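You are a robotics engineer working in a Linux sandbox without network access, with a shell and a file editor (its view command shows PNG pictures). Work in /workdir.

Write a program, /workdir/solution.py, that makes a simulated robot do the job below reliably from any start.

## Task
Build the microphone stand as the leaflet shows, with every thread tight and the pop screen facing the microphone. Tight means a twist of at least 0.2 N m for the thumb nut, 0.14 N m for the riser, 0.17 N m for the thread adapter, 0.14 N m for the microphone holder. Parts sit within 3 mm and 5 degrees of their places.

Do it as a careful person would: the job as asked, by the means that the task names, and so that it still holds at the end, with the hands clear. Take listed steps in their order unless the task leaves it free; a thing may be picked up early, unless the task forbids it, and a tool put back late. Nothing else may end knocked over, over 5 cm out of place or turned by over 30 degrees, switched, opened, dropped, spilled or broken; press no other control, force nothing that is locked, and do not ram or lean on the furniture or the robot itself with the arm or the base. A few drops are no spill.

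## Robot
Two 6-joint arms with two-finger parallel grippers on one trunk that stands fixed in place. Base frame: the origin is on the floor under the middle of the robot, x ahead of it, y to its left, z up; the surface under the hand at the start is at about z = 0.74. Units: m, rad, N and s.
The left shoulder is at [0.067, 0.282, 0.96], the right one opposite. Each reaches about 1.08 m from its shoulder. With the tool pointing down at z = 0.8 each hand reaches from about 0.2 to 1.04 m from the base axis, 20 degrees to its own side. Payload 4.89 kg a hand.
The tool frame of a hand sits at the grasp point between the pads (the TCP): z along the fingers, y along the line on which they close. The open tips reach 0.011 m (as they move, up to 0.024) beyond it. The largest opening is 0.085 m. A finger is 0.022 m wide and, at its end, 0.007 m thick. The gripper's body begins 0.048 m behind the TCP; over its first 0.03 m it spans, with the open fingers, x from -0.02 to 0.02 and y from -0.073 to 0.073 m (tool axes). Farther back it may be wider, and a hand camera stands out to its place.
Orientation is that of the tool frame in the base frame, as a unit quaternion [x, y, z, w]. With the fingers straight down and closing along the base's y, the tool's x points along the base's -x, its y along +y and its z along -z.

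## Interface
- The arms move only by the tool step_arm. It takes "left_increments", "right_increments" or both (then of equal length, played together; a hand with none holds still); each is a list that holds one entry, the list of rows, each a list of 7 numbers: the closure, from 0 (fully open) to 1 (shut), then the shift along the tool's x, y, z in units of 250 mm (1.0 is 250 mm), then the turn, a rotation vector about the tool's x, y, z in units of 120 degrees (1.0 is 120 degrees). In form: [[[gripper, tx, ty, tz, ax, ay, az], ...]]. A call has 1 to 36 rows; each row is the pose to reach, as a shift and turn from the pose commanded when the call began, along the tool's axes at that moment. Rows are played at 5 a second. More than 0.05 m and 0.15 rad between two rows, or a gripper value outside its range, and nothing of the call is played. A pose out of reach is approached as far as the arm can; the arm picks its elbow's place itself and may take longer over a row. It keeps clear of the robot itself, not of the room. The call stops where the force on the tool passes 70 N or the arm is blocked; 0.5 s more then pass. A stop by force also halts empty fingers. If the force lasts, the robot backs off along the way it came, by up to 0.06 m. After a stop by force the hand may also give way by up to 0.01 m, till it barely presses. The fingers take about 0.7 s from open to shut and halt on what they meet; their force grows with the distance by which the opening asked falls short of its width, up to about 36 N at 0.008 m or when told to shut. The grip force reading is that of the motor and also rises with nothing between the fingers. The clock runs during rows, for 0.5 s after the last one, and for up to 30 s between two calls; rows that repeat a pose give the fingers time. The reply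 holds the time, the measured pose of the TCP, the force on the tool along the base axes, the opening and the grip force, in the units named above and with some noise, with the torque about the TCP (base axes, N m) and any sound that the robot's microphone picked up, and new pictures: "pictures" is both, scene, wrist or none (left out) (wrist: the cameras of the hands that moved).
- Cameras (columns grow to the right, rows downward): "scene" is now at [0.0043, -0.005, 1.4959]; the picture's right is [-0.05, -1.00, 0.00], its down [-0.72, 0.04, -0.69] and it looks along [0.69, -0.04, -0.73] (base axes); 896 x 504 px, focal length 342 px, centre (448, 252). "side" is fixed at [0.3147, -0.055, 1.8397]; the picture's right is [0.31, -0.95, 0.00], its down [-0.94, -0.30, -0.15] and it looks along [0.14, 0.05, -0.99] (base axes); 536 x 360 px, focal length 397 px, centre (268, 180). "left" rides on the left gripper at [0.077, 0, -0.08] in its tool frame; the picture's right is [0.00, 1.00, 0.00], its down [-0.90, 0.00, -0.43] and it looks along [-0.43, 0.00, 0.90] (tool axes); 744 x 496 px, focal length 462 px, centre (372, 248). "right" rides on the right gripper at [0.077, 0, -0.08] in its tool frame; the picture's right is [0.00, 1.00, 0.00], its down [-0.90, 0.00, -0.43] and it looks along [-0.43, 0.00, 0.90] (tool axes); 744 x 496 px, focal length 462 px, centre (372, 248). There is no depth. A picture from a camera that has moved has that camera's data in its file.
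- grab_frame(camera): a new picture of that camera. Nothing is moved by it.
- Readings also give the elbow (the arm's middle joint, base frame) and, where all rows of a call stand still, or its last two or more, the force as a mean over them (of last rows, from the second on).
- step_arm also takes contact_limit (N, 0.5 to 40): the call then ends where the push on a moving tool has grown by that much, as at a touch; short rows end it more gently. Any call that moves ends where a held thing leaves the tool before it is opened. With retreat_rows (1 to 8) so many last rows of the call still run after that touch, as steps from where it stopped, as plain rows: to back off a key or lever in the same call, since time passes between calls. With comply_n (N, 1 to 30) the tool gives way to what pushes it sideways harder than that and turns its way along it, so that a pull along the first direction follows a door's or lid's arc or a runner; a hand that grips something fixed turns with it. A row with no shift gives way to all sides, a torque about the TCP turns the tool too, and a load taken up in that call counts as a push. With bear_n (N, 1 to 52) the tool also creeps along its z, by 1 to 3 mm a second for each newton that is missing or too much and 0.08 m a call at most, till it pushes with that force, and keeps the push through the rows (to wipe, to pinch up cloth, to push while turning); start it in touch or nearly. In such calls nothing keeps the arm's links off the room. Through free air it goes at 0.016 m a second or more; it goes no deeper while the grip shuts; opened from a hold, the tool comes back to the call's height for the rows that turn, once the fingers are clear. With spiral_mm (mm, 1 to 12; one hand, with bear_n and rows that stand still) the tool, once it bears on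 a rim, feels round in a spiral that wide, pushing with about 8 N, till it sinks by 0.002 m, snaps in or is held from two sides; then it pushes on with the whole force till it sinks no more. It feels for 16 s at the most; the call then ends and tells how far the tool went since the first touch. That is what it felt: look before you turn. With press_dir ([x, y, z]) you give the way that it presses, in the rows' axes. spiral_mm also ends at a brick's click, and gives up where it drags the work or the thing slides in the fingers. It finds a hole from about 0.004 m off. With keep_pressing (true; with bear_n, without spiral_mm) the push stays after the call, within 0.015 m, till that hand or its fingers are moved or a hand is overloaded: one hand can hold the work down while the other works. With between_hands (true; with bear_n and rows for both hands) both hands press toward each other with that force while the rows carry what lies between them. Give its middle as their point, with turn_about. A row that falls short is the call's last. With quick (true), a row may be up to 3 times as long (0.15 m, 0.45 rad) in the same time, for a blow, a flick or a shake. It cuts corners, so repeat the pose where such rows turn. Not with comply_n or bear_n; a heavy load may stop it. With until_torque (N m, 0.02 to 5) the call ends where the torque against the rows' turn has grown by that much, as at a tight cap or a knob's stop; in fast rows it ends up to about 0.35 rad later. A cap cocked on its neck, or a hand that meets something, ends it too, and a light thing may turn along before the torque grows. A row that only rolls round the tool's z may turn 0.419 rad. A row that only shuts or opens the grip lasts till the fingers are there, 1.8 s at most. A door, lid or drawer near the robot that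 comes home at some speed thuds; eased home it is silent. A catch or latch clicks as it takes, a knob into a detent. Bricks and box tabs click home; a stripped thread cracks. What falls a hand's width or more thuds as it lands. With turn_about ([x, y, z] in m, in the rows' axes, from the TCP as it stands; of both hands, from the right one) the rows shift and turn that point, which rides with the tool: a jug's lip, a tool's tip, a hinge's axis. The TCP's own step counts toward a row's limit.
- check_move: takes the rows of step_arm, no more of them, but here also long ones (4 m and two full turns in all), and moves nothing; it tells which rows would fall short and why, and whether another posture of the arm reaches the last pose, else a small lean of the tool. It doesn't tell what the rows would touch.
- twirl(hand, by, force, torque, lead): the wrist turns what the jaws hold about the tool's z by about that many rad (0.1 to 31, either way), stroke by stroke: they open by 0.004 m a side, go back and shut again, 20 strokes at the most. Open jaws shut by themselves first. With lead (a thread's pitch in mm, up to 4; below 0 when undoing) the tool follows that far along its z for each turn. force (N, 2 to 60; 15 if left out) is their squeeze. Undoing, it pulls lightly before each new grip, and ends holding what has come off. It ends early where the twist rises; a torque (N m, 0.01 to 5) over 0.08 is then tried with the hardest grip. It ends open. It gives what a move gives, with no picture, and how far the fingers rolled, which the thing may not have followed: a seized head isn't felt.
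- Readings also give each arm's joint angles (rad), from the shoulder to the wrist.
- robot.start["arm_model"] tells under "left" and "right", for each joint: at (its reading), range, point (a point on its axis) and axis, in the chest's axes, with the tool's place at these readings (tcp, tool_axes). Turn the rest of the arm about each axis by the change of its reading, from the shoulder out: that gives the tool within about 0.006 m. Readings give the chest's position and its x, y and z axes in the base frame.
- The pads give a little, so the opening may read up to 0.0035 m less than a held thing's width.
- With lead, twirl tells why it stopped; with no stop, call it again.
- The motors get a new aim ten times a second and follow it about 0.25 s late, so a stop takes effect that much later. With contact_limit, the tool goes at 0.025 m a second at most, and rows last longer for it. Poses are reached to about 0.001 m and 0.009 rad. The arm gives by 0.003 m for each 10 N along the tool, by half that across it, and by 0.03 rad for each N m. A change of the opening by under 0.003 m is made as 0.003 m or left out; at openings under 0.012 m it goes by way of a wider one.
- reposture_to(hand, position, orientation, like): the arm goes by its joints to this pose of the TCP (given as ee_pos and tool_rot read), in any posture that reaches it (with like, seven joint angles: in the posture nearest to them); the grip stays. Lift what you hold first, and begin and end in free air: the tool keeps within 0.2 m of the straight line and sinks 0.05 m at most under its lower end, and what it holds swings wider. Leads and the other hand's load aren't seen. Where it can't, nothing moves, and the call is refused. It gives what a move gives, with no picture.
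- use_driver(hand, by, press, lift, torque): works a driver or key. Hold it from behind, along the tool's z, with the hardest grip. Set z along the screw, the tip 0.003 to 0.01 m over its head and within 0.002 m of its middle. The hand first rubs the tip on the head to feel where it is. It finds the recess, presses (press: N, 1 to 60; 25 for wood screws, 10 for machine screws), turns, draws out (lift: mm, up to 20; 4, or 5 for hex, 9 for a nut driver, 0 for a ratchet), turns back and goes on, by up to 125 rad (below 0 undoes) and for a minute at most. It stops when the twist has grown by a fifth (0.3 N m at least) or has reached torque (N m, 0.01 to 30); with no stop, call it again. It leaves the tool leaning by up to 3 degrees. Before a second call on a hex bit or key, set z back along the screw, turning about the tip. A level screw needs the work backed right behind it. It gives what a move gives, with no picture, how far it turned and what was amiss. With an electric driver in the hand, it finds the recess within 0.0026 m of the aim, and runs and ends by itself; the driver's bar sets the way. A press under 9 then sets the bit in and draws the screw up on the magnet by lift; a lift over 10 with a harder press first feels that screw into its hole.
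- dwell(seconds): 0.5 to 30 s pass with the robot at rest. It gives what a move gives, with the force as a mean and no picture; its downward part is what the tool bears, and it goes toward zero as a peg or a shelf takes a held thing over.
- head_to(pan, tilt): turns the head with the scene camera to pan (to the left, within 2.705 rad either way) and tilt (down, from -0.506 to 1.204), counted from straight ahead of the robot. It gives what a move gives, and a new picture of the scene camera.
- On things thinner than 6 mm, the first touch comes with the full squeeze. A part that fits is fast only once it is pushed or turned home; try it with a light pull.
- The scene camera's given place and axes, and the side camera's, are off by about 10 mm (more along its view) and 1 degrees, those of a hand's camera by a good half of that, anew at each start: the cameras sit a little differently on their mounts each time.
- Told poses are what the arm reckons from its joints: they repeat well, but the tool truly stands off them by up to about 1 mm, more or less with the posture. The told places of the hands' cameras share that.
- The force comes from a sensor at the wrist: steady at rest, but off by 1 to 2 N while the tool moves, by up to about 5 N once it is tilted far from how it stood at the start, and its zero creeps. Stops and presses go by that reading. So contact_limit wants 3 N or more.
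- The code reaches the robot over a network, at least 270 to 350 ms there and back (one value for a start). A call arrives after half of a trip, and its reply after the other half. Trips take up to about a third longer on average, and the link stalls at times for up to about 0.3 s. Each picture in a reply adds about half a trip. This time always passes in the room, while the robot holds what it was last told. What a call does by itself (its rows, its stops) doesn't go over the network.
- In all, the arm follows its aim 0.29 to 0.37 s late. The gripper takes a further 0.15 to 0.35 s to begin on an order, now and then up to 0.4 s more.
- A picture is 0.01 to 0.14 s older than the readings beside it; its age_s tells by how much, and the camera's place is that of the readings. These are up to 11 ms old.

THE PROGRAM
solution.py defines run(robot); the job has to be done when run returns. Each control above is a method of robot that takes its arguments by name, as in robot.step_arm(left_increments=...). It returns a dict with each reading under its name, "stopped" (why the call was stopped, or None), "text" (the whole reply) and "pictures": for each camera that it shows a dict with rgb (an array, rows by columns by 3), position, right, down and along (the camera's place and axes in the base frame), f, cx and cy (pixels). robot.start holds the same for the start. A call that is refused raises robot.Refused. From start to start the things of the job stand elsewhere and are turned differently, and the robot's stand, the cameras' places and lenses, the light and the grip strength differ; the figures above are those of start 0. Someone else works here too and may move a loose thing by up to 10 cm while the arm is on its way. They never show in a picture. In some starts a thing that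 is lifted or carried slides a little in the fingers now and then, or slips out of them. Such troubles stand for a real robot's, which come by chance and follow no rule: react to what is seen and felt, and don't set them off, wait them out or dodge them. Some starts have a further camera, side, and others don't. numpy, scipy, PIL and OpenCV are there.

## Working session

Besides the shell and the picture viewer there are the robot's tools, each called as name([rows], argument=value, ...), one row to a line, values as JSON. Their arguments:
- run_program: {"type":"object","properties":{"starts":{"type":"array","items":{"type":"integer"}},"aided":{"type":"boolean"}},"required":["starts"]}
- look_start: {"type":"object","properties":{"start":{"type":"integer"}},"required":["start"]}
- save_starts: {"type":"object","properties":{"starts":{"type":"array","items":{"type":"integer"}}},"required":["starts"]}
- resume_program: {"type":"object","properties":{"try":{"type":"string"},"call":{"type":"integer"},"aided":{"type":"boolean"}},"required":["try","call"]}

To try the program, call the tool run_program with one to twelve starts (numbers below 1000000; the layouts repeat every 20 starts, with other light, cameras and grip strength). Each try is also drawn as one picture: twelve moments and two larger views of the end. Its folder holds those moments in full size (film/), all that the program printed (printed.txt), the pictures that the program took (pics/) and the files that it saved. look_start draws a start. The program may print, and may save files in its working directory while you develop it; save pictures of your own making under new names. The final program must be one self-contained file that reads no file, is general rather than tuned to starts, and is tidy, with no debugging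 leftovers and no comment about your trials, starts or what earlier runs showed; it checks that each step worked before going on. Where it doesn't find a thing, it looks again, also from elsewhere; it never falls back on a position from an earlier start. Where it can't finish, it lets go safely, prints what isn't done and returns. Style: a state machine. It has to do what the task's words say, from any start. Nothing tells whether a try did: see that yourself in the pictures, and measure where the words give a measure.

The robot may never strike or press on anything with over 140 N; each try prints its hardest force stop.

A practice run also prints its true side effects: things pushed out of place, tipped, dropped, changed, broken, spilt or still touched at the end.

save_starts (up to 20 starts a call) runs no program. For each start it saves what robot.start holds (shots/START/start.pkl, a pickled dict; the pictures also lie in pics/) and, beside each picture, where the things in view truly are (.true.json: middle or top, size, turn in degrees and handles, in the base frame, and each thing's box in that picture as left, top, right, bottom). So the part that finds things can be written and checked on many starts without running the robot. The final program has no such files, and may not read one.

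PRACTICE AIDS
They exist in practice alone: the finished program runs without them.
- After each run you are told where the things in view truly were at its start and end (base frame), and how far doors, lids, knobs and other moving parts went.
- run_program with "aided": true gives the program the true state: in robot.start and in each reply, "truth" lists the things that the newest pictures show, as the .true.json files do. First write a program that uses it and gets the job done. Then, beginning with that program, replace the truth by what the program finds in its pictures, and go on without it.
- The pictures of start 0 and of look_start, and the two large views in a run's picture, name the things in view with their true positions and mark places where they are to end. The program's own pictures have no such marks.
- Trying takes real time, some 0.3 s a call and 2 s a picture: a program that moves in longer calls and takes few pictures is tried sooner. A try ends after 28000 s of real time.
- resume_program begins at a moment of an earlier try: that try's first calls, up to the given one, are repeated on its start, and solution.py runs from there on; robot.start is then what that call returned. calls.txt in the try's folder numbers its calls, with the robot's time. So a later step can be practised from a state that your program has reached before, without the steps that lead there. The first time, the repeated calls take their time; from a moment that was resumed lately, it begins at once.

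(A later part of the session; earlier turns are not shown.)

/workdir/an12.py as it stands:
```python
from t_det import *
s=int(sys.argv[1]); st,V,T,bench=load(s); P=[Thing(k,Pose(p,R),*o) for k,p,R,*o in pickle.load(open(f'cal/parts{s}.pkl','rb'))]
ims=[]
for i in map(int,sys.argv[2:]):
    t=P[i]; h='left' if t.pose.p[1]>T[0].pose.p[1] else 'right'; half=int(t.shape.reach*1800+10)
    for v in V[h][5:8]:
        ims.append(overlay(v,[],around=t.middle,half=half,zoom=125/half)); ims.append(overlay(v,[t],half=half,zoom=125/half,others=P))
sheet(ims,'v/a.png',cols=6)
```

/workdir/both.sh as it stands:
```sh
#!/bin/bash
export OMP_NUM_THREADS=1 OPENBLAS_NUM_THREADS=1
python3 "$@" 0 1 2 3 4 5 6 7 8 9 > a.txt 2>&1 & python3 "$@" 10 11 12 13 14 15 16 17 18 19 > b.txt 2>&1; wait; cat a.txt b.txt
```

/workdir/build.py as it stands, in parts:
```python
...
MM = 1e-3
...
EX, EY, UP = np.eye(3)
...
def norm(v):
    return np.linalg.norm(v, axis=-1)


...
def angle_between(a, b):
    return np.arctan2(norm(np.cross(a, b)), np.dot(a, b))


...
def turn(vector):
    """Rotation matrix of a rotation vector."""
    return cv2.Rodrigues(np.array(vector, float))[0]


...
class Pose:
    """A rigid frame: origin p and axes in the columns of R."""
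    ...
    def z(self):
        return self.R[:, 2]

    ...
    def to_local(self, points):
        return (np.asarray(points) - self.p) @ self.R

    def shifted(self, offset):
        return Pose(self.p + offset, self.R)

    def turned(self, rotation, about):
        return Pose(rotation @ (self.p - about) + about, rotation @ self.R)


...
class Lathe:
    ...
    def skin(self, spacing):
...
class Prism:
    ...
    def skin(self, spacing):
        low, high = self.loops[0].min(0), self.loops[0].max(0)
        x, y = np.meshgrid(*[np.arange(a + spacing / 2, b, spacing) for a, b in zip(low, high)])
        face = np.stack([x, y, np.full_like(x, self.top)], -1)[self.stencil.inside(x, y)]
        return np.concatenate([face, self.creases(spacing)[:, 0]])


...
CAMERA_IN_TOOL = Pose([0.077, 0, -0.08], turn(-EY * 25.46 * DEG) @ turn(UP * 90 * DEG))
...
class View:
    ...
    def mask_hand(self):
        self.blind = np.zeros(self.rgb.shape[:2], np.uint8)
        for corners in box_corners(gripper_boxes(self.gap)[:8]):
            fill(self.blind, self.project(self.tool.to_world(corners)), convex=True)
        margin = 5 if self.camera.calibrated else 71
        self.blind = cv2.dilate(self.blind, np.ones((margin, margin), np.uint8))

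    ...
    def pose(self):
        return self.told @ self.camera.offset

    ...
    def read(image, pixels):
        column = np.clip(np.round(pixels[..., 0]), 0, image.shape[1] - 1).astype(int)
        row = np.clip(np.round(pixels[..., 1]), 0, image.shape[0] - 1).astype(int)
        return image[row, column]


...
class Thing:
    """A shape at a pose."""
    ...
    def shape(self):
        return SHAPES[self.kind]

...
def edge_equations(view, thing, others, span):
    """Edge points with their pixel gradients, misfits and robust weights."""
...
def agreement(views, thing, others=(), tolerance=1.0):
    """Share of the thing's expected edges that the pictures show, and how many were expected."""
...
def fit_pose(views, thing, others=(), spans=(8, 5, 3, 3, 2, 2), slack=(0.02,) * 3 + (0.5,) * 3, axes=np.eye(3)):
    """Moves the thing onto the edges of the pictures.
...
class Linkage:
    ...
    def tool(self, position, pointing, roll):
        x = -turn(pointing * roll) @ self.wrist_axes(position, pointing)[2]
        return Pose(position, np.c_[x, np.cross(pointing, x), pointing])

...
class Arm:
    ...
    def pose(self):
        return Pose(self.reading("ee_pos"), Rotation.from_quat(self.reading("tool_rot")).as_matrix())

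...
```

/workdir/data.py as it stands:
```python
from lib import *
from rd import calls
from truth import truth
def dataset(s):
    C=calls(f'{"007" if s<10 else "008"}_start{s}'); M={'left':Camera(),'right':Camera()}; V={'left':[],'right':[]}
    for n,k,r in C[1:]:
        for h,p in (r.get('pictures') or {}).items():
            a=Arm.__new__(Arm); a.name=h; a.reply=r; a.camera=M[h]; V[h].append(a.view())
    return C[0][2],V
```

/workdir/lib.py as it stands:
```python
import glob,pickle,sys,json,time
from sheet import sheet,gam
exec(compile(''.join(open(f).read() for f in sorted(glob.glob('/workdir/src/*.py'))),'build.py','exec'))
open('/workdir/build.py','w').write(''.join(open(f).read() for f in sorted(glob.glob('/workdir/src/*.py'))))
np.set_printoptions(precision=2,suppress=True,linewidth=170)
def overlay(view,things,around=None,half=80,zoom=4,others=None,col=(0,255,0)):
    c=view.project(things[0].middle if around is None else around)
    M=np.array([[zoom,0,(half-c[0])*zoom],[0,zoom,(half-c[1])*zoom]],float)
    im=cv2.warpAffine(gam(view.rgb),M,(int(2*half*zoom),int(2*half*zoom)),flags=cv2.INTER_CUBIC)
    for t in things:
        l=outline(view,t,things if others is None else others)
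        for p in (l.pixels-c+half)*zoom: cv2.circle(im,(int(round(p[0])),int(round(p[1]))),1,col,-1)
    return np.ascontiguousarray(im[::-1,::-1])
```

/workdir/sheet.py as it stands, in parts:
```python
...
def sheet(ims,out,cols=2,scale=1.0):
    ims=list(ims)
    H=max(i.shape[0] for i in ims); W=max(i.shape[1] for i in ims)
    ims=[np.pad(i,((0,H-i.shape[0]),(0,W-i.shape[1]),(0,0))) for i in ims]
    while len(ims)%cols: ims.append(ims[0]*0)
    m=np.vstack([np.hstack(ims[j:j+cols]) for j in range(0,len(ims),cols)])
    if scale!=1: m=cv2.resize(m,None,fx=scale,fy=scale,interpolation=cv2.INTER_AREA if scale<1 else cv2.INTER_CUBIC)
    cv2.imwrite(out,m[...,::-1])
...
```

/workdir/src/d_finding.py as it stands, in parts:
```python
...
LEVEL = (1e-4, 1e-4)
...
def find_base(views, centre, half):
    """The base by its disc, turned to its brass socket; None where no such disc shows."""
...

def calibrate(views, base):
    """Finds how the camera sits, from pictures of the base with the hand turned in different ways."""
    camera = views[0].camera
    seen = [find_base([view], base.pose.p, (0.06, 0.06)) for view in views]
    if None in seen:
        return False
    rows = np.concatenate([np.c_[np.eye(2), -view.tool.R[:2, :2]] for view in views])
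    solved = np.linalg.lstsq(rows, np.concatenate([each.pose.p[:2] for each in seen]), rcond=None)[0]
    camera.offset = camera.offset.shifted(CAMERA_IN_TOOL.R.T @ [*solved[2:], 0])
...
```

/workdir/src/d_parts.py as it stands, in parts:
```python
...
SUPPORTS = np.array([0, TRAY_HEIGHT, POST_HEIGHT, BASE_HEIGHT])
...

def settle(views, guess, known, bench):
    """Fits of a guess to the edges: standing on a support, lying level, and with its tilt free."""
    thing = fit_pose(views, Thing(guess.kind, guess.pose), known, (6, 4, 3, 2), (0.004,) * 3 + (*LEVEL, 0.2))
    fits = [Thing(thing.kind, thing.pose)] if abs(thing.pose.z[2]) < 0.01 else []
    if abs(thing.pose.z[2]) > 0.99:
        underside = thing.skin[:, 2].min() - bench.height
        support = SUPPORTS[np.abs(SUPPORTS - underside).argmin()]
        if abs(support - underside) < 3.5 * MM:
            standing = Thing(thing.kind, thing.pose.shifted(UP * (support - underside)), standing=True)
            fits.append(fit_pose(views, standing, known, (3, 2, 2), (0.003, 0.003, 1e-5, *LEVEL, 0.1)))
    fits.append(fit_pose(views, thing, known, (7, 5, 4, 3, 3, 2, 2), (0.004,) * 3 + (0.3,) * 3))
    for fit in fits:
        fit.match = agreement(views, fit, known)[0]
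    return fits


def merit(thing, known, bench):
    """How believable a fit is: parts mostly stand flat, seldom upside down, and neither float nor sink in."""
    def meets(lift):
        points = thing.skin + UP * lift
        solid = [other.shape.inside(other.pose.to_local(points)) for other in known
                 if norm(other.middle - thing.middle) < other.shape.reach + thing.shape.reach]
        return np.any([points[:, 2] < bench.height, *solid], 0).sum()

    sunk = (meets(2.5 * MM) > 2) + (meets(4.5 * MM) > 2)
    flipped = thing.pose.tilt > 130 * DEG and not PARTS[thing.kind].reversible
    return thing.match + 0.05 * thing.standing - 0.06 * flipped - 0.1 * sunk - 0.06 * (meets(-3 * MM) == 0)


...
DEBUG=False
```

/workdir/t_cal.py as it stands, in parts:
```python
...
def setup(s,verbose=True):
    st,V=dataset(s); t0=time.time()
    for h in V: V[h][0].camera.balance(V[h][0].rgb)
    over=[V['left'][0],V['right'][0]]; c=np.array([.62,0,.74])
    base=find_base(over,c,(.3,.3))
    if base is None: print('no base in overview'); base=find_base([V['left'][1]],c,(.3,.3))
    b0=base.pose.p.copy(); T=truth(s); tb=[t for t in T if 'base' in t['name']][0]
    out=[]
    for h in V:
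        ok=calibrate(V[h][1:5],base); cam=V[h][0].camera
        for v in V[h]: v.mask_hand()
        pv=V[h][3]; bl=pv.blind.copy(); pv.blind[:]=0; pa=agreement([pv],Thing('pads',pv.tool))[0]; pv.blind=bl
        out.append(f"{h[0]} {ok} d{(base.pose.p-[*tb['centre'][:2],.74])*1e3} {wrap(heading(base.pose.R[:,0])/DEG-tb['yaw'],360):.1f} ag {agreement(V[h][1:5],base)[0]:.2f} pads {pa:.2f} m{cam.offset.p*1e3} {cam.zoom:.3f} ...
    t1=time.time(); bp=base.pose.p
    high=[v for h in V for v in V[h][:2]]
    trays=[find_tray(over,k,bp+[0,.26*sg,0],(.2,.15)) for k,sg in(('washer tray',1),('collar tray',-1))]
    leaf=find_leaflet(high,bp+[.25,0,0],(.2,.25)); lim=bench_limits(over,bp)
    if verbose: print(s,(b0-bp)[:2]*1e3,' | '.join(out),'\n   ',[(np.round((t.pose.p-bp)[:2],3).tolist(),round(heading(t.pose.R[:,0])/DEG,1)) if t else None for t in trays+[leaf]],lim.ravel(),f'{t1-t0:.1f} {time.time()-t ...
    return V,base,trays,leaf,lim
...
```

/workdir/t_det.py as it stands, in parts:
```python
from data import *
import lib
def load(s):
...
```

```bash
cd /workdir && sed -i 's/lim=bench_limits(over,bp)/b_=find_bench(over,bp); lim=np.array([b_.low,b_.high])/' t_cal.py && ./both.sh t_cal.py > c.txt; grep -c "True.*True" c.txt; grep -c None c.txt; time timeout 500 ./both.sh t_det.py
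```

```text
19
0
0 37s pop 0.77 0.1 MISSING {} EXTRA {} bus:S0/9/84 bus:S0/9/83 bus:S0/9/85 bus:S0/9/84 bus:S0/9/82 bus:89/-2/86 nut:S0/9/90 nut:S0/-0/88 nut:44/-2/82 pla:S0/9/83 was:S0/16/79 was:S0/16/81 was:S0/16/76 win:S0/9/91 col:S0/16/79 ada:S0/9/85 hol:S0/9/80 ris:S0/9/79 mic:S0/9/80
1 37s pop 0.70 0.1 MISSING {} EXTRA {} bus:S0/9/85 bus:S0/9/85 bus:S0/-0/86 bus:S0/9/85 bus:S0/9/85 bus:S0/9/84 nut:S0/9/78 nut:11/-1/90 nut:S0/9/85 pla:9/0/78 was:S0/16/85 was:S0/16/85 was:S0/16/83 win:3/8/89 col:S0/16/74 ada:90/-2/82 hol:S0/-0/71 ris:91/9/74 mic:S0/9/58
2 39s pop 0.80 0.1 MISSING {} EXTRA {} bus:S0/9/84 bus:S0/9/83 bus:38/-1/86 bus:S0/9/83 bus:S0/9/83 bus:S0/9/83 nut:S0/-0/90 nut:S0/-0/87 nut:89/-2/80 pla:5/9/76 was:S0/16/84 was:S0/16/82 was:5/15/87 win:S0/9/79 col:S0/16/81 ada:S0/9/86 hol:S0/9/82 ris:90/9/80 mic:S0/9/76
3 36s pop 0.78 0.1 MISSING {} EXTRA {} bus:S0/9/86 bus:S0/9/86 bus:S0/9/86 bus:S0/9/84 bus:S0/9/84 bus:S0/-0/89 nut:S0/9/85 nut:S0/9/84 nut:50/-2/87 pla:S0/9/84 was:7/15/80 was:10/14/77 was:S0/16/78 win:S0/9/89 col:S0/16/80 ada:S0/9/86 hol:S0/9/74 ris:90/8/81 mic:S0/9/82
4 39s pop 0.54 1.4 MISSING {} EXTRA {} bus:S0/9/75 bus:S0/9/74 bus:S0/0/77 bus:S0/9/75 bus:S0/9/75 bus:S0/9/77 nut:S0/9/76 nut:S0/0/73 nut:S0/9/72 pla:S0/9/70 was:S0/16/81 was:1/16/80 was:3/16/79 win:S0/9/85 col:4/17/85 ada:S0/9/71 hol:S0/9/72 ris:S0/9/75 mic:S0/9/75
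5 38s pop 0.83 0.0 MISSING {} EXTRA {} bus:S0/9/80 bus:33/-1/87 bus:3/8/84 bus:S0/9/82 bus:2/8/84 bus:S0/9/80 nut:S0/9/86 nut:S0/-0/85 nut:S0/-0/86 pla:8/5/81 was:S0/16/80 was:S0/16/77 was:6/14/80 win:25/-1/91 col:S0/16/80 ada:S0/9/87 hol:S0/9/86 ris:90/-0/90 mic:S0/9/81
6 41s pop 0.73 0.1 MISSING {} EXTRA {} bus:1/7/87 bus:S0/9/82 bus:2/7/84 bus:3/7/86 bus:2/7/87 bus:3/7/86 nut:1/7/84 nut:1/-2/86 nut:S0/9/81 pla:S0/16/76 was:5/14/86 was:3/14/85 was:4/14/84 win:S0/9/85 col:5/17/85 ada:S0/9/78 hol:S0/9/71 ris:90/8/73 mic:S0/9/73
7 40s pop 0.65 0.4 MISSING {} EXTRA {} bus:S0/9/85 bus:S0/9/83 bus:S0/9/83 bus:S0/9/82 bus:S0/9/82 bus:S0/9/83 nut:13/1/94 nut:S0/9/83 nut:S0/0/91 pla:S0/9/77 was:S0/16/79 was:S0/16/76 was:8/16/79 win:S0/9/58 col:8/14/63 ada:S0/9/65 hol:3/4/63 ris:90/4/61 mic:S0/9/50
8 38s pop 0.83 0.2 MISSING {} EXTRA {} bus:S0/-0/89 bus:S0/9/86 bus:S0/9/86 bus:S0/9/85 bus:S0/9/85 bus:S0/9/85 nut:13/-0/93 nut:S0/9/87 nut:S0/9/83 pla:9/-0/81 was:S0/16/77 was:S0/16/77 was:S0/16/77 win:2/9/91 col:S0/16/79 ada:S0/9/84 hol:S0/9/82 ris:90/9/82 mic:S0/9/71
9 88s pop 0.69 0.2 MISSING {} EXTRA {} bus:S0/9/85 bus:S0/-0/85 bus:S0/9/82 bus:S0/9/84 bus:S0/9/82 bus:S0/9/84 nut:S0/9/85 nut:S0/0/89 nut:45/-1/81 pla:S0/16/81 was:S0/16/81 was:S0/16/83 was:S0/16/76 win:S0/9/86 col:3/17/84 ada:S0/9/69 hol:S0/0/69 ris:S0/9/72 mic:S0/9/59
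10 39s pop 0.77 0.1 MISSING {} EXTRA {} bus:S0/9/82 bus:S0/9/82 bus:S0/9/81 bus:S0/9/83 bus:S0/9/83 bus:S0/9/83 nut:S0/9/84 nut:S0/-0/79 nut:11/-1/78 pla:179/-6/83 was:S0/16/84 was:S0/16/86 was:S0/16/83 win:S0/9/91 col:S0/16/80 ada:S0/9/83 hol:S0/9/81 ris:90/8/80 mic:S0/9/76
11 37s pop 0.70 0.1 MISSING {} EXTRA {} bus:S0/9/84 bus:S0/9/87 bus:S0/0/88 bus:S0/9/86 bus:S0/9/84 bus:S0/9/85 nut:S0/0/87 nut:S0/9/90 nut:49/-1/85 pla:10/-0/80 was:S0/16/81 was:S0/16/82 was:S0/16/81 win:24/-1/82 col:4/17/85 ada:S0/9/83 hol:S0/9/78 ris:85/-2/78 mic:S0/9/57
12 40s pop 0.74 0.1 MISSING {} EXTRA {} bus:S0/9/80 bus:S0/9/81 bus:S0/0/84 bus:S0/0/84 bus:S0/9/80 bus:S0/9/81 nut:S0/9/78 nut:S0/0/79 nut:S0/0/76 pla:S0/9/72 was:S0/16/84 was:S0/16/84 was:S0/16/84 win:S0/9/87 col:7/16/83 ada:1/10/78 hol:S0/9/79 ris:90/8/72 mic:S0/9/69
13 39s pop 0.76 0.1 MISSING {'adapter': 1} EXTRA {'nut': 1} bus:S0/9/86 bus:S0/-0/88 bus:S0/-0/88 bus:S0/9/85 bus:S0/9/85 bus:S0/9/86 nut:S0/9/88 nut:12/-0/86 nut:S0/9/83 pla:S0/16/78 was:S0/16/81 was:S0/16/79 was:6/15/84 win:S0/9/87 col:S0/16/81 nut:67/11/68 hol:S0/9/81 ris:90/8/74 mic:S0/9/57
14 36s pop 0.67 0.1 MISSING {} EXTRA {} bus:S0/9/76 bus:S0/9/79 bus:S0/9/82 bus:S0/9/84 bus:S0/9/85 bus:3/-2/78 nut:S0/9/78 nut:S0/9/75 nut:49/-3/76 pla:7/8/70 was:S0/16/84 was:S0/16/86 was:S0/16/87 win:2/9/90 col:3/17/85 ada:3/10/85 hol:S0/9/70 ris:89/8/66 mic:S0/9/50
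15 39s pop 0.65 0.1 MISSING {} EXTRA {} bus:2/10/85 bus:3/1/89 bus:S0/9/81 bus:1/10/85 bus:S0/0/84 bus:2/10/86 nut:3/10/84 nut:4/10/88 nut:6/10/91 pla:S0/9/78 was:5/17/81 was:S0/16/76 was:5/17/82 win:20/-2/83 col:S0/16/79 ada:S0/9/80 hol:1/8/68 ris:90/8/66 mic:S0/9/61
16 40s pop 0.81 0.1 MISSING {} EXTRA {} bus:S0/9/86 bus:S0/9/85 bus:S0/9/84 bus:S0/9/84 bus:S0/9/84 bus:S0/9/83 nut:S0/0/89 nut:S0/9/84 nut:S0/0/86 pla:S0/16/83 was:S0/16/76 was:S0/16/74 was:S0/16/76 win:29/-2/93 col:S0/16/79 ada:S0/9/85 hol:S0/9/81 ris:91/-1/87 mic:S0/9/68
17 38s pop 0.82 0.2 MISSING {} EXTRA {} bus:S0/9/82 bus:S0/-0/86 bus:S0/9/81 bus:S0/9/82 bus:S0/9/79 bus:S0/9/85 nut:S0/9/85 nut:S0/-0/86 nut:S0/9/82 pla:S0/9/83 was:S0/16/82 was:S0/16/78 was:S0/16/78 win:S0/9/88 col:S0/16/77 ada:S0/9/71 hol:S0/9/81 mic:S0/9/71 ris:S0/9/80
18 39s pop 0.65 0.2 MISSING {} EXTRA {} bus:S0/9/87 bus:S0/9/84 bus:S0/9/84 bus:S0/9/85 bus:S0/9/85 bus:S0/9/85 nut:S0/9/86 nut:S0/9/86 nut:S0/9/86 pla:S0/16/78 was:S0/16/83 was:S0/16/80 was:S0/16/85 win:S0/9/81 col:S0/16/76 ada:S0/9/67 hol:S0/-0/62 ris:90/8/65 mic:S0/9/49
19 38s pop 0.73 0.1 MISSING {} EXTRA {} bus:S0/9/87 bus:S0/-0/88 bus:S0/9/86 bus:S0/9/84 bus:S0/9/83 bus:S0/9/85 nut:S0/9/85 nut:S0/9/87 nut:S0/9/85 pla:S0/16/85 was:S0/16/77 was:S0/16/76 was:S0/16/77 win:2/10/92 col:4/17/85 ada:S0/9/73 hol:S0/9/64 ris:91/9/71 mic:S0/9/77
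real	7m14.254s
user	13m36.802s
sys	0m0.403s
```

```bash
cd /workdir && grep -A1 "^7 " c.txt; python3 - <<'E'
s=open('src/d_finding.py').read()
a=s.index('def calibrate(')
s=s[:a]+'''def adjust_camera(views, base):
    """Moves the camera on its mount, and the base, onto the edges of the base and of the finger tips."""
    camera = views[0].camera
    stiffness = np.diag(3 / np.array([0.02, 0.02, 0.002, *LEVEL, 0.2] + [0.015] * 3 + [0.03] * 3 + [0.002]) ** 2)
    moved = np.zeros(13)
    spans = [(span, 0) for span in (16, 14, 12, 10, 8, 6, 4, 3)] + [(3, span) for span in (10, 7, 4, 3, 3)]
    for base_span, pad_span in spans:
        camera.calibrated = base_span < 8
        normal, right = stiffness.copy(), -stiffness @ moved
        for view in views:
            view.blind[:] = 0
            sets = [(0, edge_equations(view, Thing("pads", view.tool), (), pad_span))] if pad_span else []
            view.mask_hand()
            for share, (points, gradient, offset, weight) in sets + [(1, edge_equations(view, base, (), base_span))]:
                local, slope = view.pose.to_local(points), gradient @ view.pose.R
                rows = np.c_[share * gradient, share * np.cross(points - base.middle, gradient),
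                             -slope, -np.cross(local, slope), -slope[:, 2] * local[:, 2]]
                normal += rows.T @ (rows * weight[:, None])
                right += rows.T @ (offset * weight)
        step = np.linalg.solve(normal, right)
        moved += step
        base.pose = base.pose.turned(turn(step[3:6]), base.middle).shifted(step[:3])
        camera.offset = camera.offset @ Pose(step[6:9], turn(step[9:12]))
        camera.zoom *= 1 + step[12]
    return agreement(views, base)[0]


def calibrate(views, near):
    """Finds how the camera sits, from pictures of the base with the hand turned in different ways.

    Returns the base as this camera sees it, or None.
    """
    camera, trials = views[0].camera, []
    for depth in (0, 0.012, -0.012):
        camera.offset, camera.zoom = Pose(UP * depth), 1.0
        seen = [find_base([view], near, (0.06, 0.06)) for view in views]
        if None in seen:
            continue
        rows = np.concatenate([np.c_[np.eye(2), -view.tool.R[:2, :2]] for view in views])
        solved = np.linalg.lstsq(rows, np.concatenate([each.pose.p[:2] for each in seen]), rcond=None)[0]
        camera.offset = camera.offset.shifted(CAMERA_IN_TOOL.R.T @ [*solved[2:], 0])
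        base = find_base(views, np.array([*solved[:2], near[2]]), (0.02, 0.02))
        if base:
            base.match = adjust_camera(views, base)
            trials.append((base, camera.offset, camera.zoom))
    base, camera.offset, camera.zoom = max(trials, key=lambda trial: trial[0].match, default=(None, Pose(), 1.0))
    camera.calibrated = base is not None and base.match > 0.6
    for view in views:
        view.mask_hand()
    if DEBUG: print([round(t[0].match,2) for t in trials])
    return base if camera.calibrated else None
'''
open('src/d_finding.py','w').write(s)
s=open('t_cal.py').read()
s=s.replace("ok=calibrate(V[h][1:5],base);","lib.DEBUG=True; base=calibrate(V[h][1:5],b0); ok=base is not None;").replace("from data import *","from data import *\nimport lib")
open('t_cal.py','w').write(s)

s=open('src/d_parts.py').read()
a=s.index('def settle('); b=s.index('def merit(')
s=s[:a]+'''def settle(views, guess, known, bench):
    """Fits of a guess to the edges: lying level or standing on a support, and with its tilt free."""
    level_fit = fit_pose(views, Thing(guess.kind, guess.pose), known, (6, 4, 3, 3, 2), (0.004,) * 3 + (*LEVEL, 0.2))
    free_fit = fit_pose(views, Thing(guess.kind, level_fit.pose), known, (7, 5, 4, 3, 3, 2, 2), (0.004,) * 3 + (0.3,) * 3)
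    for fit in (level_fit, free_fit):
        fit.match = agreement(views, fit, known)[0]
    underside = level_fit.skin[:, 2].min() - bench.height
    support = SUPPORTS[np.abs(SUPPORTS - underside).argmin()]
    if abs(guess.pose.z[2]) > 0.99 and abs(support - underside) < 3.5 * MM:
        level_fit.pose, level_fit.standing = level_fit.pose.shifted(UP * (support - underside)), True
        fit_pose(views, level_fit, known, (3, 2, 2), (0.003, 0.003, 1e-5, *LEVEL, 0.1))
        if angle_between(free_fit.pose.z, level_fit.pose.z) * guess.shape.reach < 2.2 * MM:
            return [level_fit]
    return [level_fit, free_fit] if level_fit.standing or abs(guess.pose.z[2]) < 0.01 else [free_fit]


'''+s[b:]
open('src/d_parts.py','w').write(s)
E
./both.sh t_cal.py > c.txt; grep -c "True.*True" c.txt; grep "^\[" c.txt | tr '\n' ' ' | sed 's/np.float64//g'; grep "True" c.txt | cut -c1-200; python3 t_det.py d 13 | grep -A22 "brass.*-0\.[123]"| head -30 & python3 t_det.py d 10 | grep "plate"; wait
```

```text
7 [-2.14  3.76] l True d[-0.82 -0.63 -0.37] -0.0 ag 0.89 pads 0.94 m[ 5.93 -4.76 -3.65] 1.000 | r False d[-1.86  1.24 -1.28] 1.5 ag 0.44 pads 0.48 m[-3.78 -3.73 13.81] 1.003 
    [([-0.056, 0.278], -0.1), ([-0.067, -0.245], -1.2), ([0.137, -0.063], 0.5)] [ 0.3  -0.62  1.06  0.57] 1.0 0.7
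20
[0.88, 0.88, 0.88] [0.87, 0.87, 0.87] [0.84, 0.84, 0.84] [0.83, 0.83, 0.83] [0.87, 0.87, 0.87] [0.89, 0.89, 0.33] [0.9, 0.9, 0.9] [0.88, 0.88, 0.88] [0.79, 0.79, 0.79] [0.82, 0.82, 0.82] [0.88, 0.88, 0.88] [0.89, 0.89, 0.89] [0.84, 0.84, 0.84] [0.8, 0.8, 0.8] [0.89, 0.89, 0.89] [0.83, 0.83, 0.84] [0.88, 0.88, 0.88] [0.89, 0.89, 0.89] [0.85, 0.84, 0.85] [0.81, 0.81, 0.81] [0.81, 0.81, 0.32] [0.85, 0.85, 0.85] [0.88, 0.88, 0.88] [0.83, 0.82, 0.83] [0.8, 0.8, 0.32] [0.83, 0.83, 0.36] [0.88, 0.88, 0.88] [0.87, 0.87, 0.87] [0.78, 0.79, 0.79] [0.8, 0.8, 0.53] [0.86, 0.85, 0.85] [0.78, 0.78, 0.78] [0.88, 0.88, 0.88] [0.87, 0.87, 0.87] [0.86, 0.86, 0.86] [0.87, 0.87, 0.87] [0.86, 0.86, 0.86] [0.8, 0.8, 0.8] [0.86, 0.86, 0.86] [0.81, 0.81, 0.81] 0 [-3.   -4.65] l True d[-0.48 -0.56  0.17] 0.5 ag 0.88 pads 0.94 m[ 8.06 -1.67  6.2 ] 0.999 | r True d[-0.   -0.35  0.68] 0.5 ag 0.87 pads 0.94 m[ 2.39 -3.4  -1.41] 0.999 
1 [-5.11  5.59] l True d[ 0.07 -0.74  0.25] -0.3 ag 0.84 pads 0.93 m[-2.51 -4.46  0.18] 0.999 | r True d[1.11 0.41 0.35] -0.1 ag 0.83 pads 0.93 m[-0.19 -2.22 -4.87] 0.999 
2 [-2.21  4.66] l True d[1.12 0.25 0.45] -0.2 ag 0.87 pads 0.94 m[ 1.08  0.45 -7.58] 0.999 | r True d[-0.79  0.34  0.61] -0.1 ag 0.89 pads 0.95 m[ 3.36 -3.64  7.84] 1.000 
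3 [-1.61 -0.33] l True d[-0.36 -0.13  0.46] -0.2 ag 0.90 pads 0.94 m[3.2 1.  6.1] 0.999 | r True d[-0.39  0.33  0.2 ] -0.2 ag 0.88 pads 0.94 m[ 3.76 -2.76 -4.67] 0.999 
4 [-9.34 -1.47] l True d[-1.56  0.16  0.24] -0.6 ag 0.79 pads 0.90 m[ 0.85 -5.23 -4.72] 0.999 | r True d[0.34 0.47 0.42] -0.2 ag 0.82 pads 0.89 m[3.04 5.1  0.02] 0.998 
5 [-8.25 -0.79] l True d[ 0.24 -0.85  0.39] 0.5 ag 0.88 pads 0.92 m[ 1.09  5.57 -6.44] 0.999 | r True d[-0.75  0.79  1.21] 0.5 ag 0.89 pads 0.93 m[-1.02  3.84 -0.17] 1.000 
6 [-1.25 -2.89] l True d[-0.43  0.09 -0.5 ] -0.1 ag 0.84 pads 0.93 m[ 4.11  1.47 -6.98] 0.999 | r True d[0.25 0.89 0.62] -0.1 ag 0.80 pads 0.89 m[ 0.35 -2.18  3.26] 0.998 
7 [-3.25  4.82] l True d[-0.82 -0.63 -0.37] -0.0 ag 0.89 pads 0.94 m[ 5.93 -4.76 -3.64] 1.000 | r True d[-0.75  0.18  0.75] -0.2 ag 0.84 pads 0.73 m[-1.46 -3.36 15.81] 0.998 
8 [-4.58  2.53] l True d[0.33 0.51 0.49] 0.1 ag 0.88 pads 0.92 m[ 2.1   4.15 -0.2 ] 0.999 | r True d[ 0.58 -0.53  1.04] 0.2 ag 0.89 pads 0.93 m[0.82 3.45 4.99] 1.000 
9 [-13.32   3.58] l True d[-0.79 -0.46  0.13] -0.2 ag 0.85 pads 0.87 m[-3.99 -0.85  7.11] 0.999 | r True d[ 0.32 -0.58 -0.16] -0.5 ag 0.81 pads 0.89 m[-0.05  6.47 -2.97] 0.998 
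10 [-0.99  2.61] l True d[-0.3  -0.64  0.01] -0.5 ag 0.81 pads 0.87 m[-8.59 -6.03  9.56] 0.998 | r True d[-0.01  0.39  0.55] -0.5 ag 0.85 pads 0.94 m[ 1.26 -2.13  1.39] 0.999 
11 [-2.26  4.78] l True d[-0.24 -0.33  0.52] 0.2 ag 0.88 pads 0.95 m[-0.63 -4.43 -8.12] 0.999 | r True d[-0.74 -0.78 -0.02] 0.1 ag 0.83 pads 0.90 m[-1.06  1.14  1.17] 0.999 
12 [-8.74  4.77] l True d[-0.81 -0.37 -0.05] 0.2 ag 0.80 pads 0.85 m[ 0.99  1.22 16.53] 0.998 | r True d[-1.26  0.23  0.14] 0.3 ag 0.83 pads 0.92 m[-3.67  4.65 15.08] 0.999 
13 [-14.81  11.33] l True d[-0.88 -0.45  0.07] 0.2 ag 0.88 pads 0.93 m[-1.76  5.87 -3.11] 0.999 | r True d[-0.19  0.67  0.86] 0.1 ag 0.87 pads 0.92 m[ 1.33 -2.73  5.95] 0.999 
14 [-9.3   6.75] l True d[-0.28 -0.78 -0.48] 0.1 ag 0.79 pads 0.79 m[ -1.82   5.86 -13.22] 0.997 | r True d[-0.7   0.25  0.42] 0.2 ag 0.80 pads 0.86 m[-4.12  0.63 11.37] 0.998 
15 [ 2.35 -0.8 ] l True d[0.23 0.24 0.51] -0.1 ag 0.86 pads 0.93 m[3.47 1.72 2.45] 0.999 | r True d[-0.35  1.8   0.11] -0.1 ag 0.78 pads 0.87 m[-1.27 -5.18  0.56] 0.998 
16 [-0.1  -0.64] l True d[ 0.45 -1.08  0.94] 0.4 ag 0.88 pads 0.78 m[-4.1   0.6  -1.62] 1.000 | r True d[-0.9  -0.36  0.1 ] 0.1 ag 0.87 pads 0.91 m[-2.65 -2.46  1.13] 1.000 
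17 [-2.38  3.84] l True d[ 0.15  0.17 -0.44] -0.5 ag 0.86 pads 0.95 m[ 5.14 -0.15 -0.43] 0.999 | r True d[0.38 0.16 0.28] -0.5 ag 0.87 pads 0.94 m[2.64 0.25 3.25] 0.999 
18 [ 8.58 -4.32] l True d[ 0.51 -0.    0.52] 0.1 ag 0.86 pads 0.93 m[ 0.44 -1.93  0.59] 0.999 | r True d[ 0.42 -0.68  0.03] 0.5 ag 0.80 pads 0.87 m[ 6.85 -3.73  5.46] 0.998 
19 [ 1.93 -1.82] l True d[-1.18  0.25 -0.29] 0.4 ag 0.86 pads 0.92 m[ 5.12 -0.4   0.72] 0.999 | r True d[-0.93  0.82  0.15] 0.2 ag 0.81 pads 0.89 m[-5.42 -1.23 -5.56] 0.998 
   brass [ 0.54 -0.35  0.74] 0.89
     nut 0 0 S gain 592 fill 0.77 n 411 ag 0.48 score 0.84
     nut 0 9  gain 592 fill 0.78 n 394 ag 0.51 score 0.74
     nut 30 39  gain 616 fill 0.84 n 382 ag 0.53 score 0.83
     nut 60 67  gain 785 fill 0.87 n 352 ag 0.68 score 1.14
     nut 90 90  gain 711 fill 0.87 n 364 ag 0.46 score 0.80
     nut 90 84  gain 711 fill 0.88 n 345 ag 0.49 score 0.84
     nut 90 90  gain 808 fill 0.92 n 298 ag 0.52 score 0.89
     nut 90 88  gain 808 fill 0.90 n 307 ag 0.55 score 0.89
     nut 90 90  gain 639 fill 0.82 n 372 ag 0.52 score 0.81
     nut 90 87  gain 639 fill 0.84 n 376 ag 0.53 score 0.85
     nut 90 90  gain 808 fill 0.94 n 297 ag 0.53 score 0.92
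     nut 90 92  gain 808 fill 0.90 n 310 ag 0.56 score 1.01
     nut 120 117  gain 777 fill 0.88 n 327 ag 0.60 score 0.96
     nut 150 143  gain 619 fill 0.81 n 360 ag 0.53 score 0.74
     nut 180 180 S gain 614 fill 0.80 n 400 ag 0.49 score 0.85
     adapter 0 8  gain 754 fill 0.84 n 387 ag 0.71 score 1.03
     adapter 30 16  gain 770 fill 0.88 n 354 ag 0.66 score 1.02
     adapter 60 63  gain 726 fill 0.86 n 346 ag 0.59 score 0.92
     adapter 90 90  gain 707 fill 0.85 n 380 ag 0.55 score 0.89
     adapter 90 92  gain 707 fill 0.85 n 379 ag 0.54 score 0.88
     adapter 90 90  gain 567 fill 0.81 n 368 ag 0.48 score 0.73
     adapter 90 90  gain 567 fill 0.81 n 367 ag 0.48 score 0.74
     plate 0 0 S gain 11955 fill 0.96 n 4987 ag 0.75 score 1.20
     plate 180 179  gain 11017 fill 0.96 n 4999 ag 0.83 score 1.22
```

```bash
cd /workdir && python3 - <<'E'
s=open('src/d_parts.py').read()
a=s.index('def settle('); b=s.index('def merit(')
s=s[:a]+'''def settle(views, guess, known, bench):
    """Fits of a guess to the edges: standing on a support, lying level, and with its tilt free."""
    def fitted(pose, spans, shift, tilt):
        thing = fit_pose(views, Thing(guess.kind, pose), known, spans, (0.004, 0.004, shift, tilt, tilt, 0.2))
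        thing.match = agreement(views, thing, known)[0]
        return thing

    kept = fitted(guess.pose, (6, 4, 3, 3, 2), 0.004, LEVEL[0])
    free = fitted(kept.pose, (7, 5, 4, 3, 3, 2, 2), 0.004, 0.3)
    fits = [kept] if abs(guess.pose.z[2]) < 0.01 else []
    for support in bench.height + SUPPORTS if abs(guess.pose.z[2]) > 0.99 else ():
        rise = support - kept.skin[:, 2].min()
        if abs(rise) < 7 * MM:
            thing = fitted(kept.pose.shifted(UP * rise), (4, 3, 2, 2), 0.3 * MM, LEVEL[0])
            thing.pose, thing.standing = thing.pose.shifted(UP * (support - thing.skin[:, 2].min())), True
            fits.append(fit_pose(views, thing, known, (3, 2), (0.003, 0.003, 1e-5, *LEVEL, 0.1)))
    same = [fit for fit in fits if fit.standing and norm(fit.middle - free.middle) < 3 * MM
            and angle_between(fit.pose.z, free.pose.z) * fit.shape.reach < 2.2 * MM]
    return fits if same else fits + [free]


'''+s[b:]
open('src/d_parts.py','w').write(s)
s=open('src/d_finding.py').read()
s=s.replace("    return agreement(views, base)[0]\n\n\ndef calibrate","    views[0].blind[:] = 0\n    return (agreement(views[1:], base)[0] + agreement(views[:1], Thing(\"pads\", views[0].tool))[0]) / 2\n\n\ndef calibrate")
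s=s.replace("        camera.offset, camera.zoom = Pose(UP * depth), 1.0\n","        camera.offset, camera.zoom = Pose(UP * depth), 1.0\n        views[0].mask_hand()\n")
open('src/d_finding.py','w').write(s)
E
./both.sh t_cal.py > c.txt; grep -c "True.*True" c.txt; grep "^7 " c.txt;  python3 t_det.py d 13 | grep "adapter\|MISS"| tail -12 & python3 t_det.py d 10 | grep "plate\|MISS"; wait; python3 an12.py 10 9; cp v/a.png v/b.png; python3 an12.py 13 15; python3 -c "
from sheet import *
sheet([cv2.imread(f)[...,::-1] for f in ('v/b.png','v/a.png')],'v/a.png',cols=1)"
```

```text
20
7 [-3.26  4.82] l True d[-0.82 -0.63 -0.37] -0.0 ag 0.89 pads 0.94 m[ 5.93 -4.76 -3.64] 1.000 | r True d[-0.74  0.18  0.47] 0.0 ag 0.83 pads 0.90 m[-2.03 -3.47 16.08] 0.998 
     adapter 60 63  gain 726 fill 0.85 n 347 ag 0.59 score 0.92
     adapter 90 90  gain 707 fill 0.85 n 382 ag 0.54 score 0.88
     adapter 90 92  gain 707 fill 0.84 n 385 ag 0.55 score 0.88
     adapter 90 90  gain 567 fill 0.81 n 368 ag 0.47 score 0.73
     adapter 90 90  gain 567 fill 0.83 n 362 ag 0.49 score 0.75
     adapter 90 90  gain 677 fill 0.82 n 390 ag 0.53 score 0.82
     adapter 90 94  gain 677 fill 0.79 n 401 ag 0.55 score 0.81
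     adapter 120 123  gain 740 fill 0.86 n 337 ag 0.58 score 0.92
     adapter 150 158  gain 768 fill 0.90 n 341 ag 0.64 score 0.96
     adapter 180 180 S gain 740 fill 0.84 n 382 ag 0.66 score 0.98
     adapter 180 180 S gain 740 fill 0.78 n 393 ag 0.42 score 0.73
13 42s pop 0.76 0.1 MISSING {} EXTRA {} bus:S0/9/86 bus:S0/-0/89 bus:S0/-0/88 bus:S0/9/85 bus:S0/9/85 bus:S0/9/86 nut:S0/9/88 nut:11/-0/86 nut:S0/9/83 pla:S0/16/78 was:S0/16/81 was:S0/16/79 was:S0/16/80 win:S0/9/89 col:S0/16/82 ada:S0/9/84 hol:S0/9/82 ris:90/8/74 mic:S0/9/57
     plate 0 0 S gain 11955 fill 0.93 n 4807 ag 0.36 score 0.76
     plate 0 0 S gain 11955 fill 0.96 n 4987 ag 0.75 score 1.20
     plate 0 0 S gain 11955 fill 0.93 n 5046 ag 0.53 score 1.03
     plate 180 180 S gain 11017 fill 0.91 n 5097 ag 0.55 score 0.90
     plate 180 179  gain 11017 fill 0.96 n 4999 ag 0.83 score 1.22
10 43s pop 0.77 0.1 MISSING {} EXTRA {} bus:S0/9/83 bus:S0/9/82 bus:S0/9/81 bus:S0/9/83 bus:S0/9/83 bus:S0/9/83 nut:S0/9/84 nut:S0/-0/80 nut:11/-1/78 pla:179/-6/83 was:S0/16/84 was:S0/16/85 was:S0/16/83 win:S0/9/92 col:S0/16/81 ada:S0/9/84 hol:S0/9/81 ris:90/8/80 mic:S0/9/76
```

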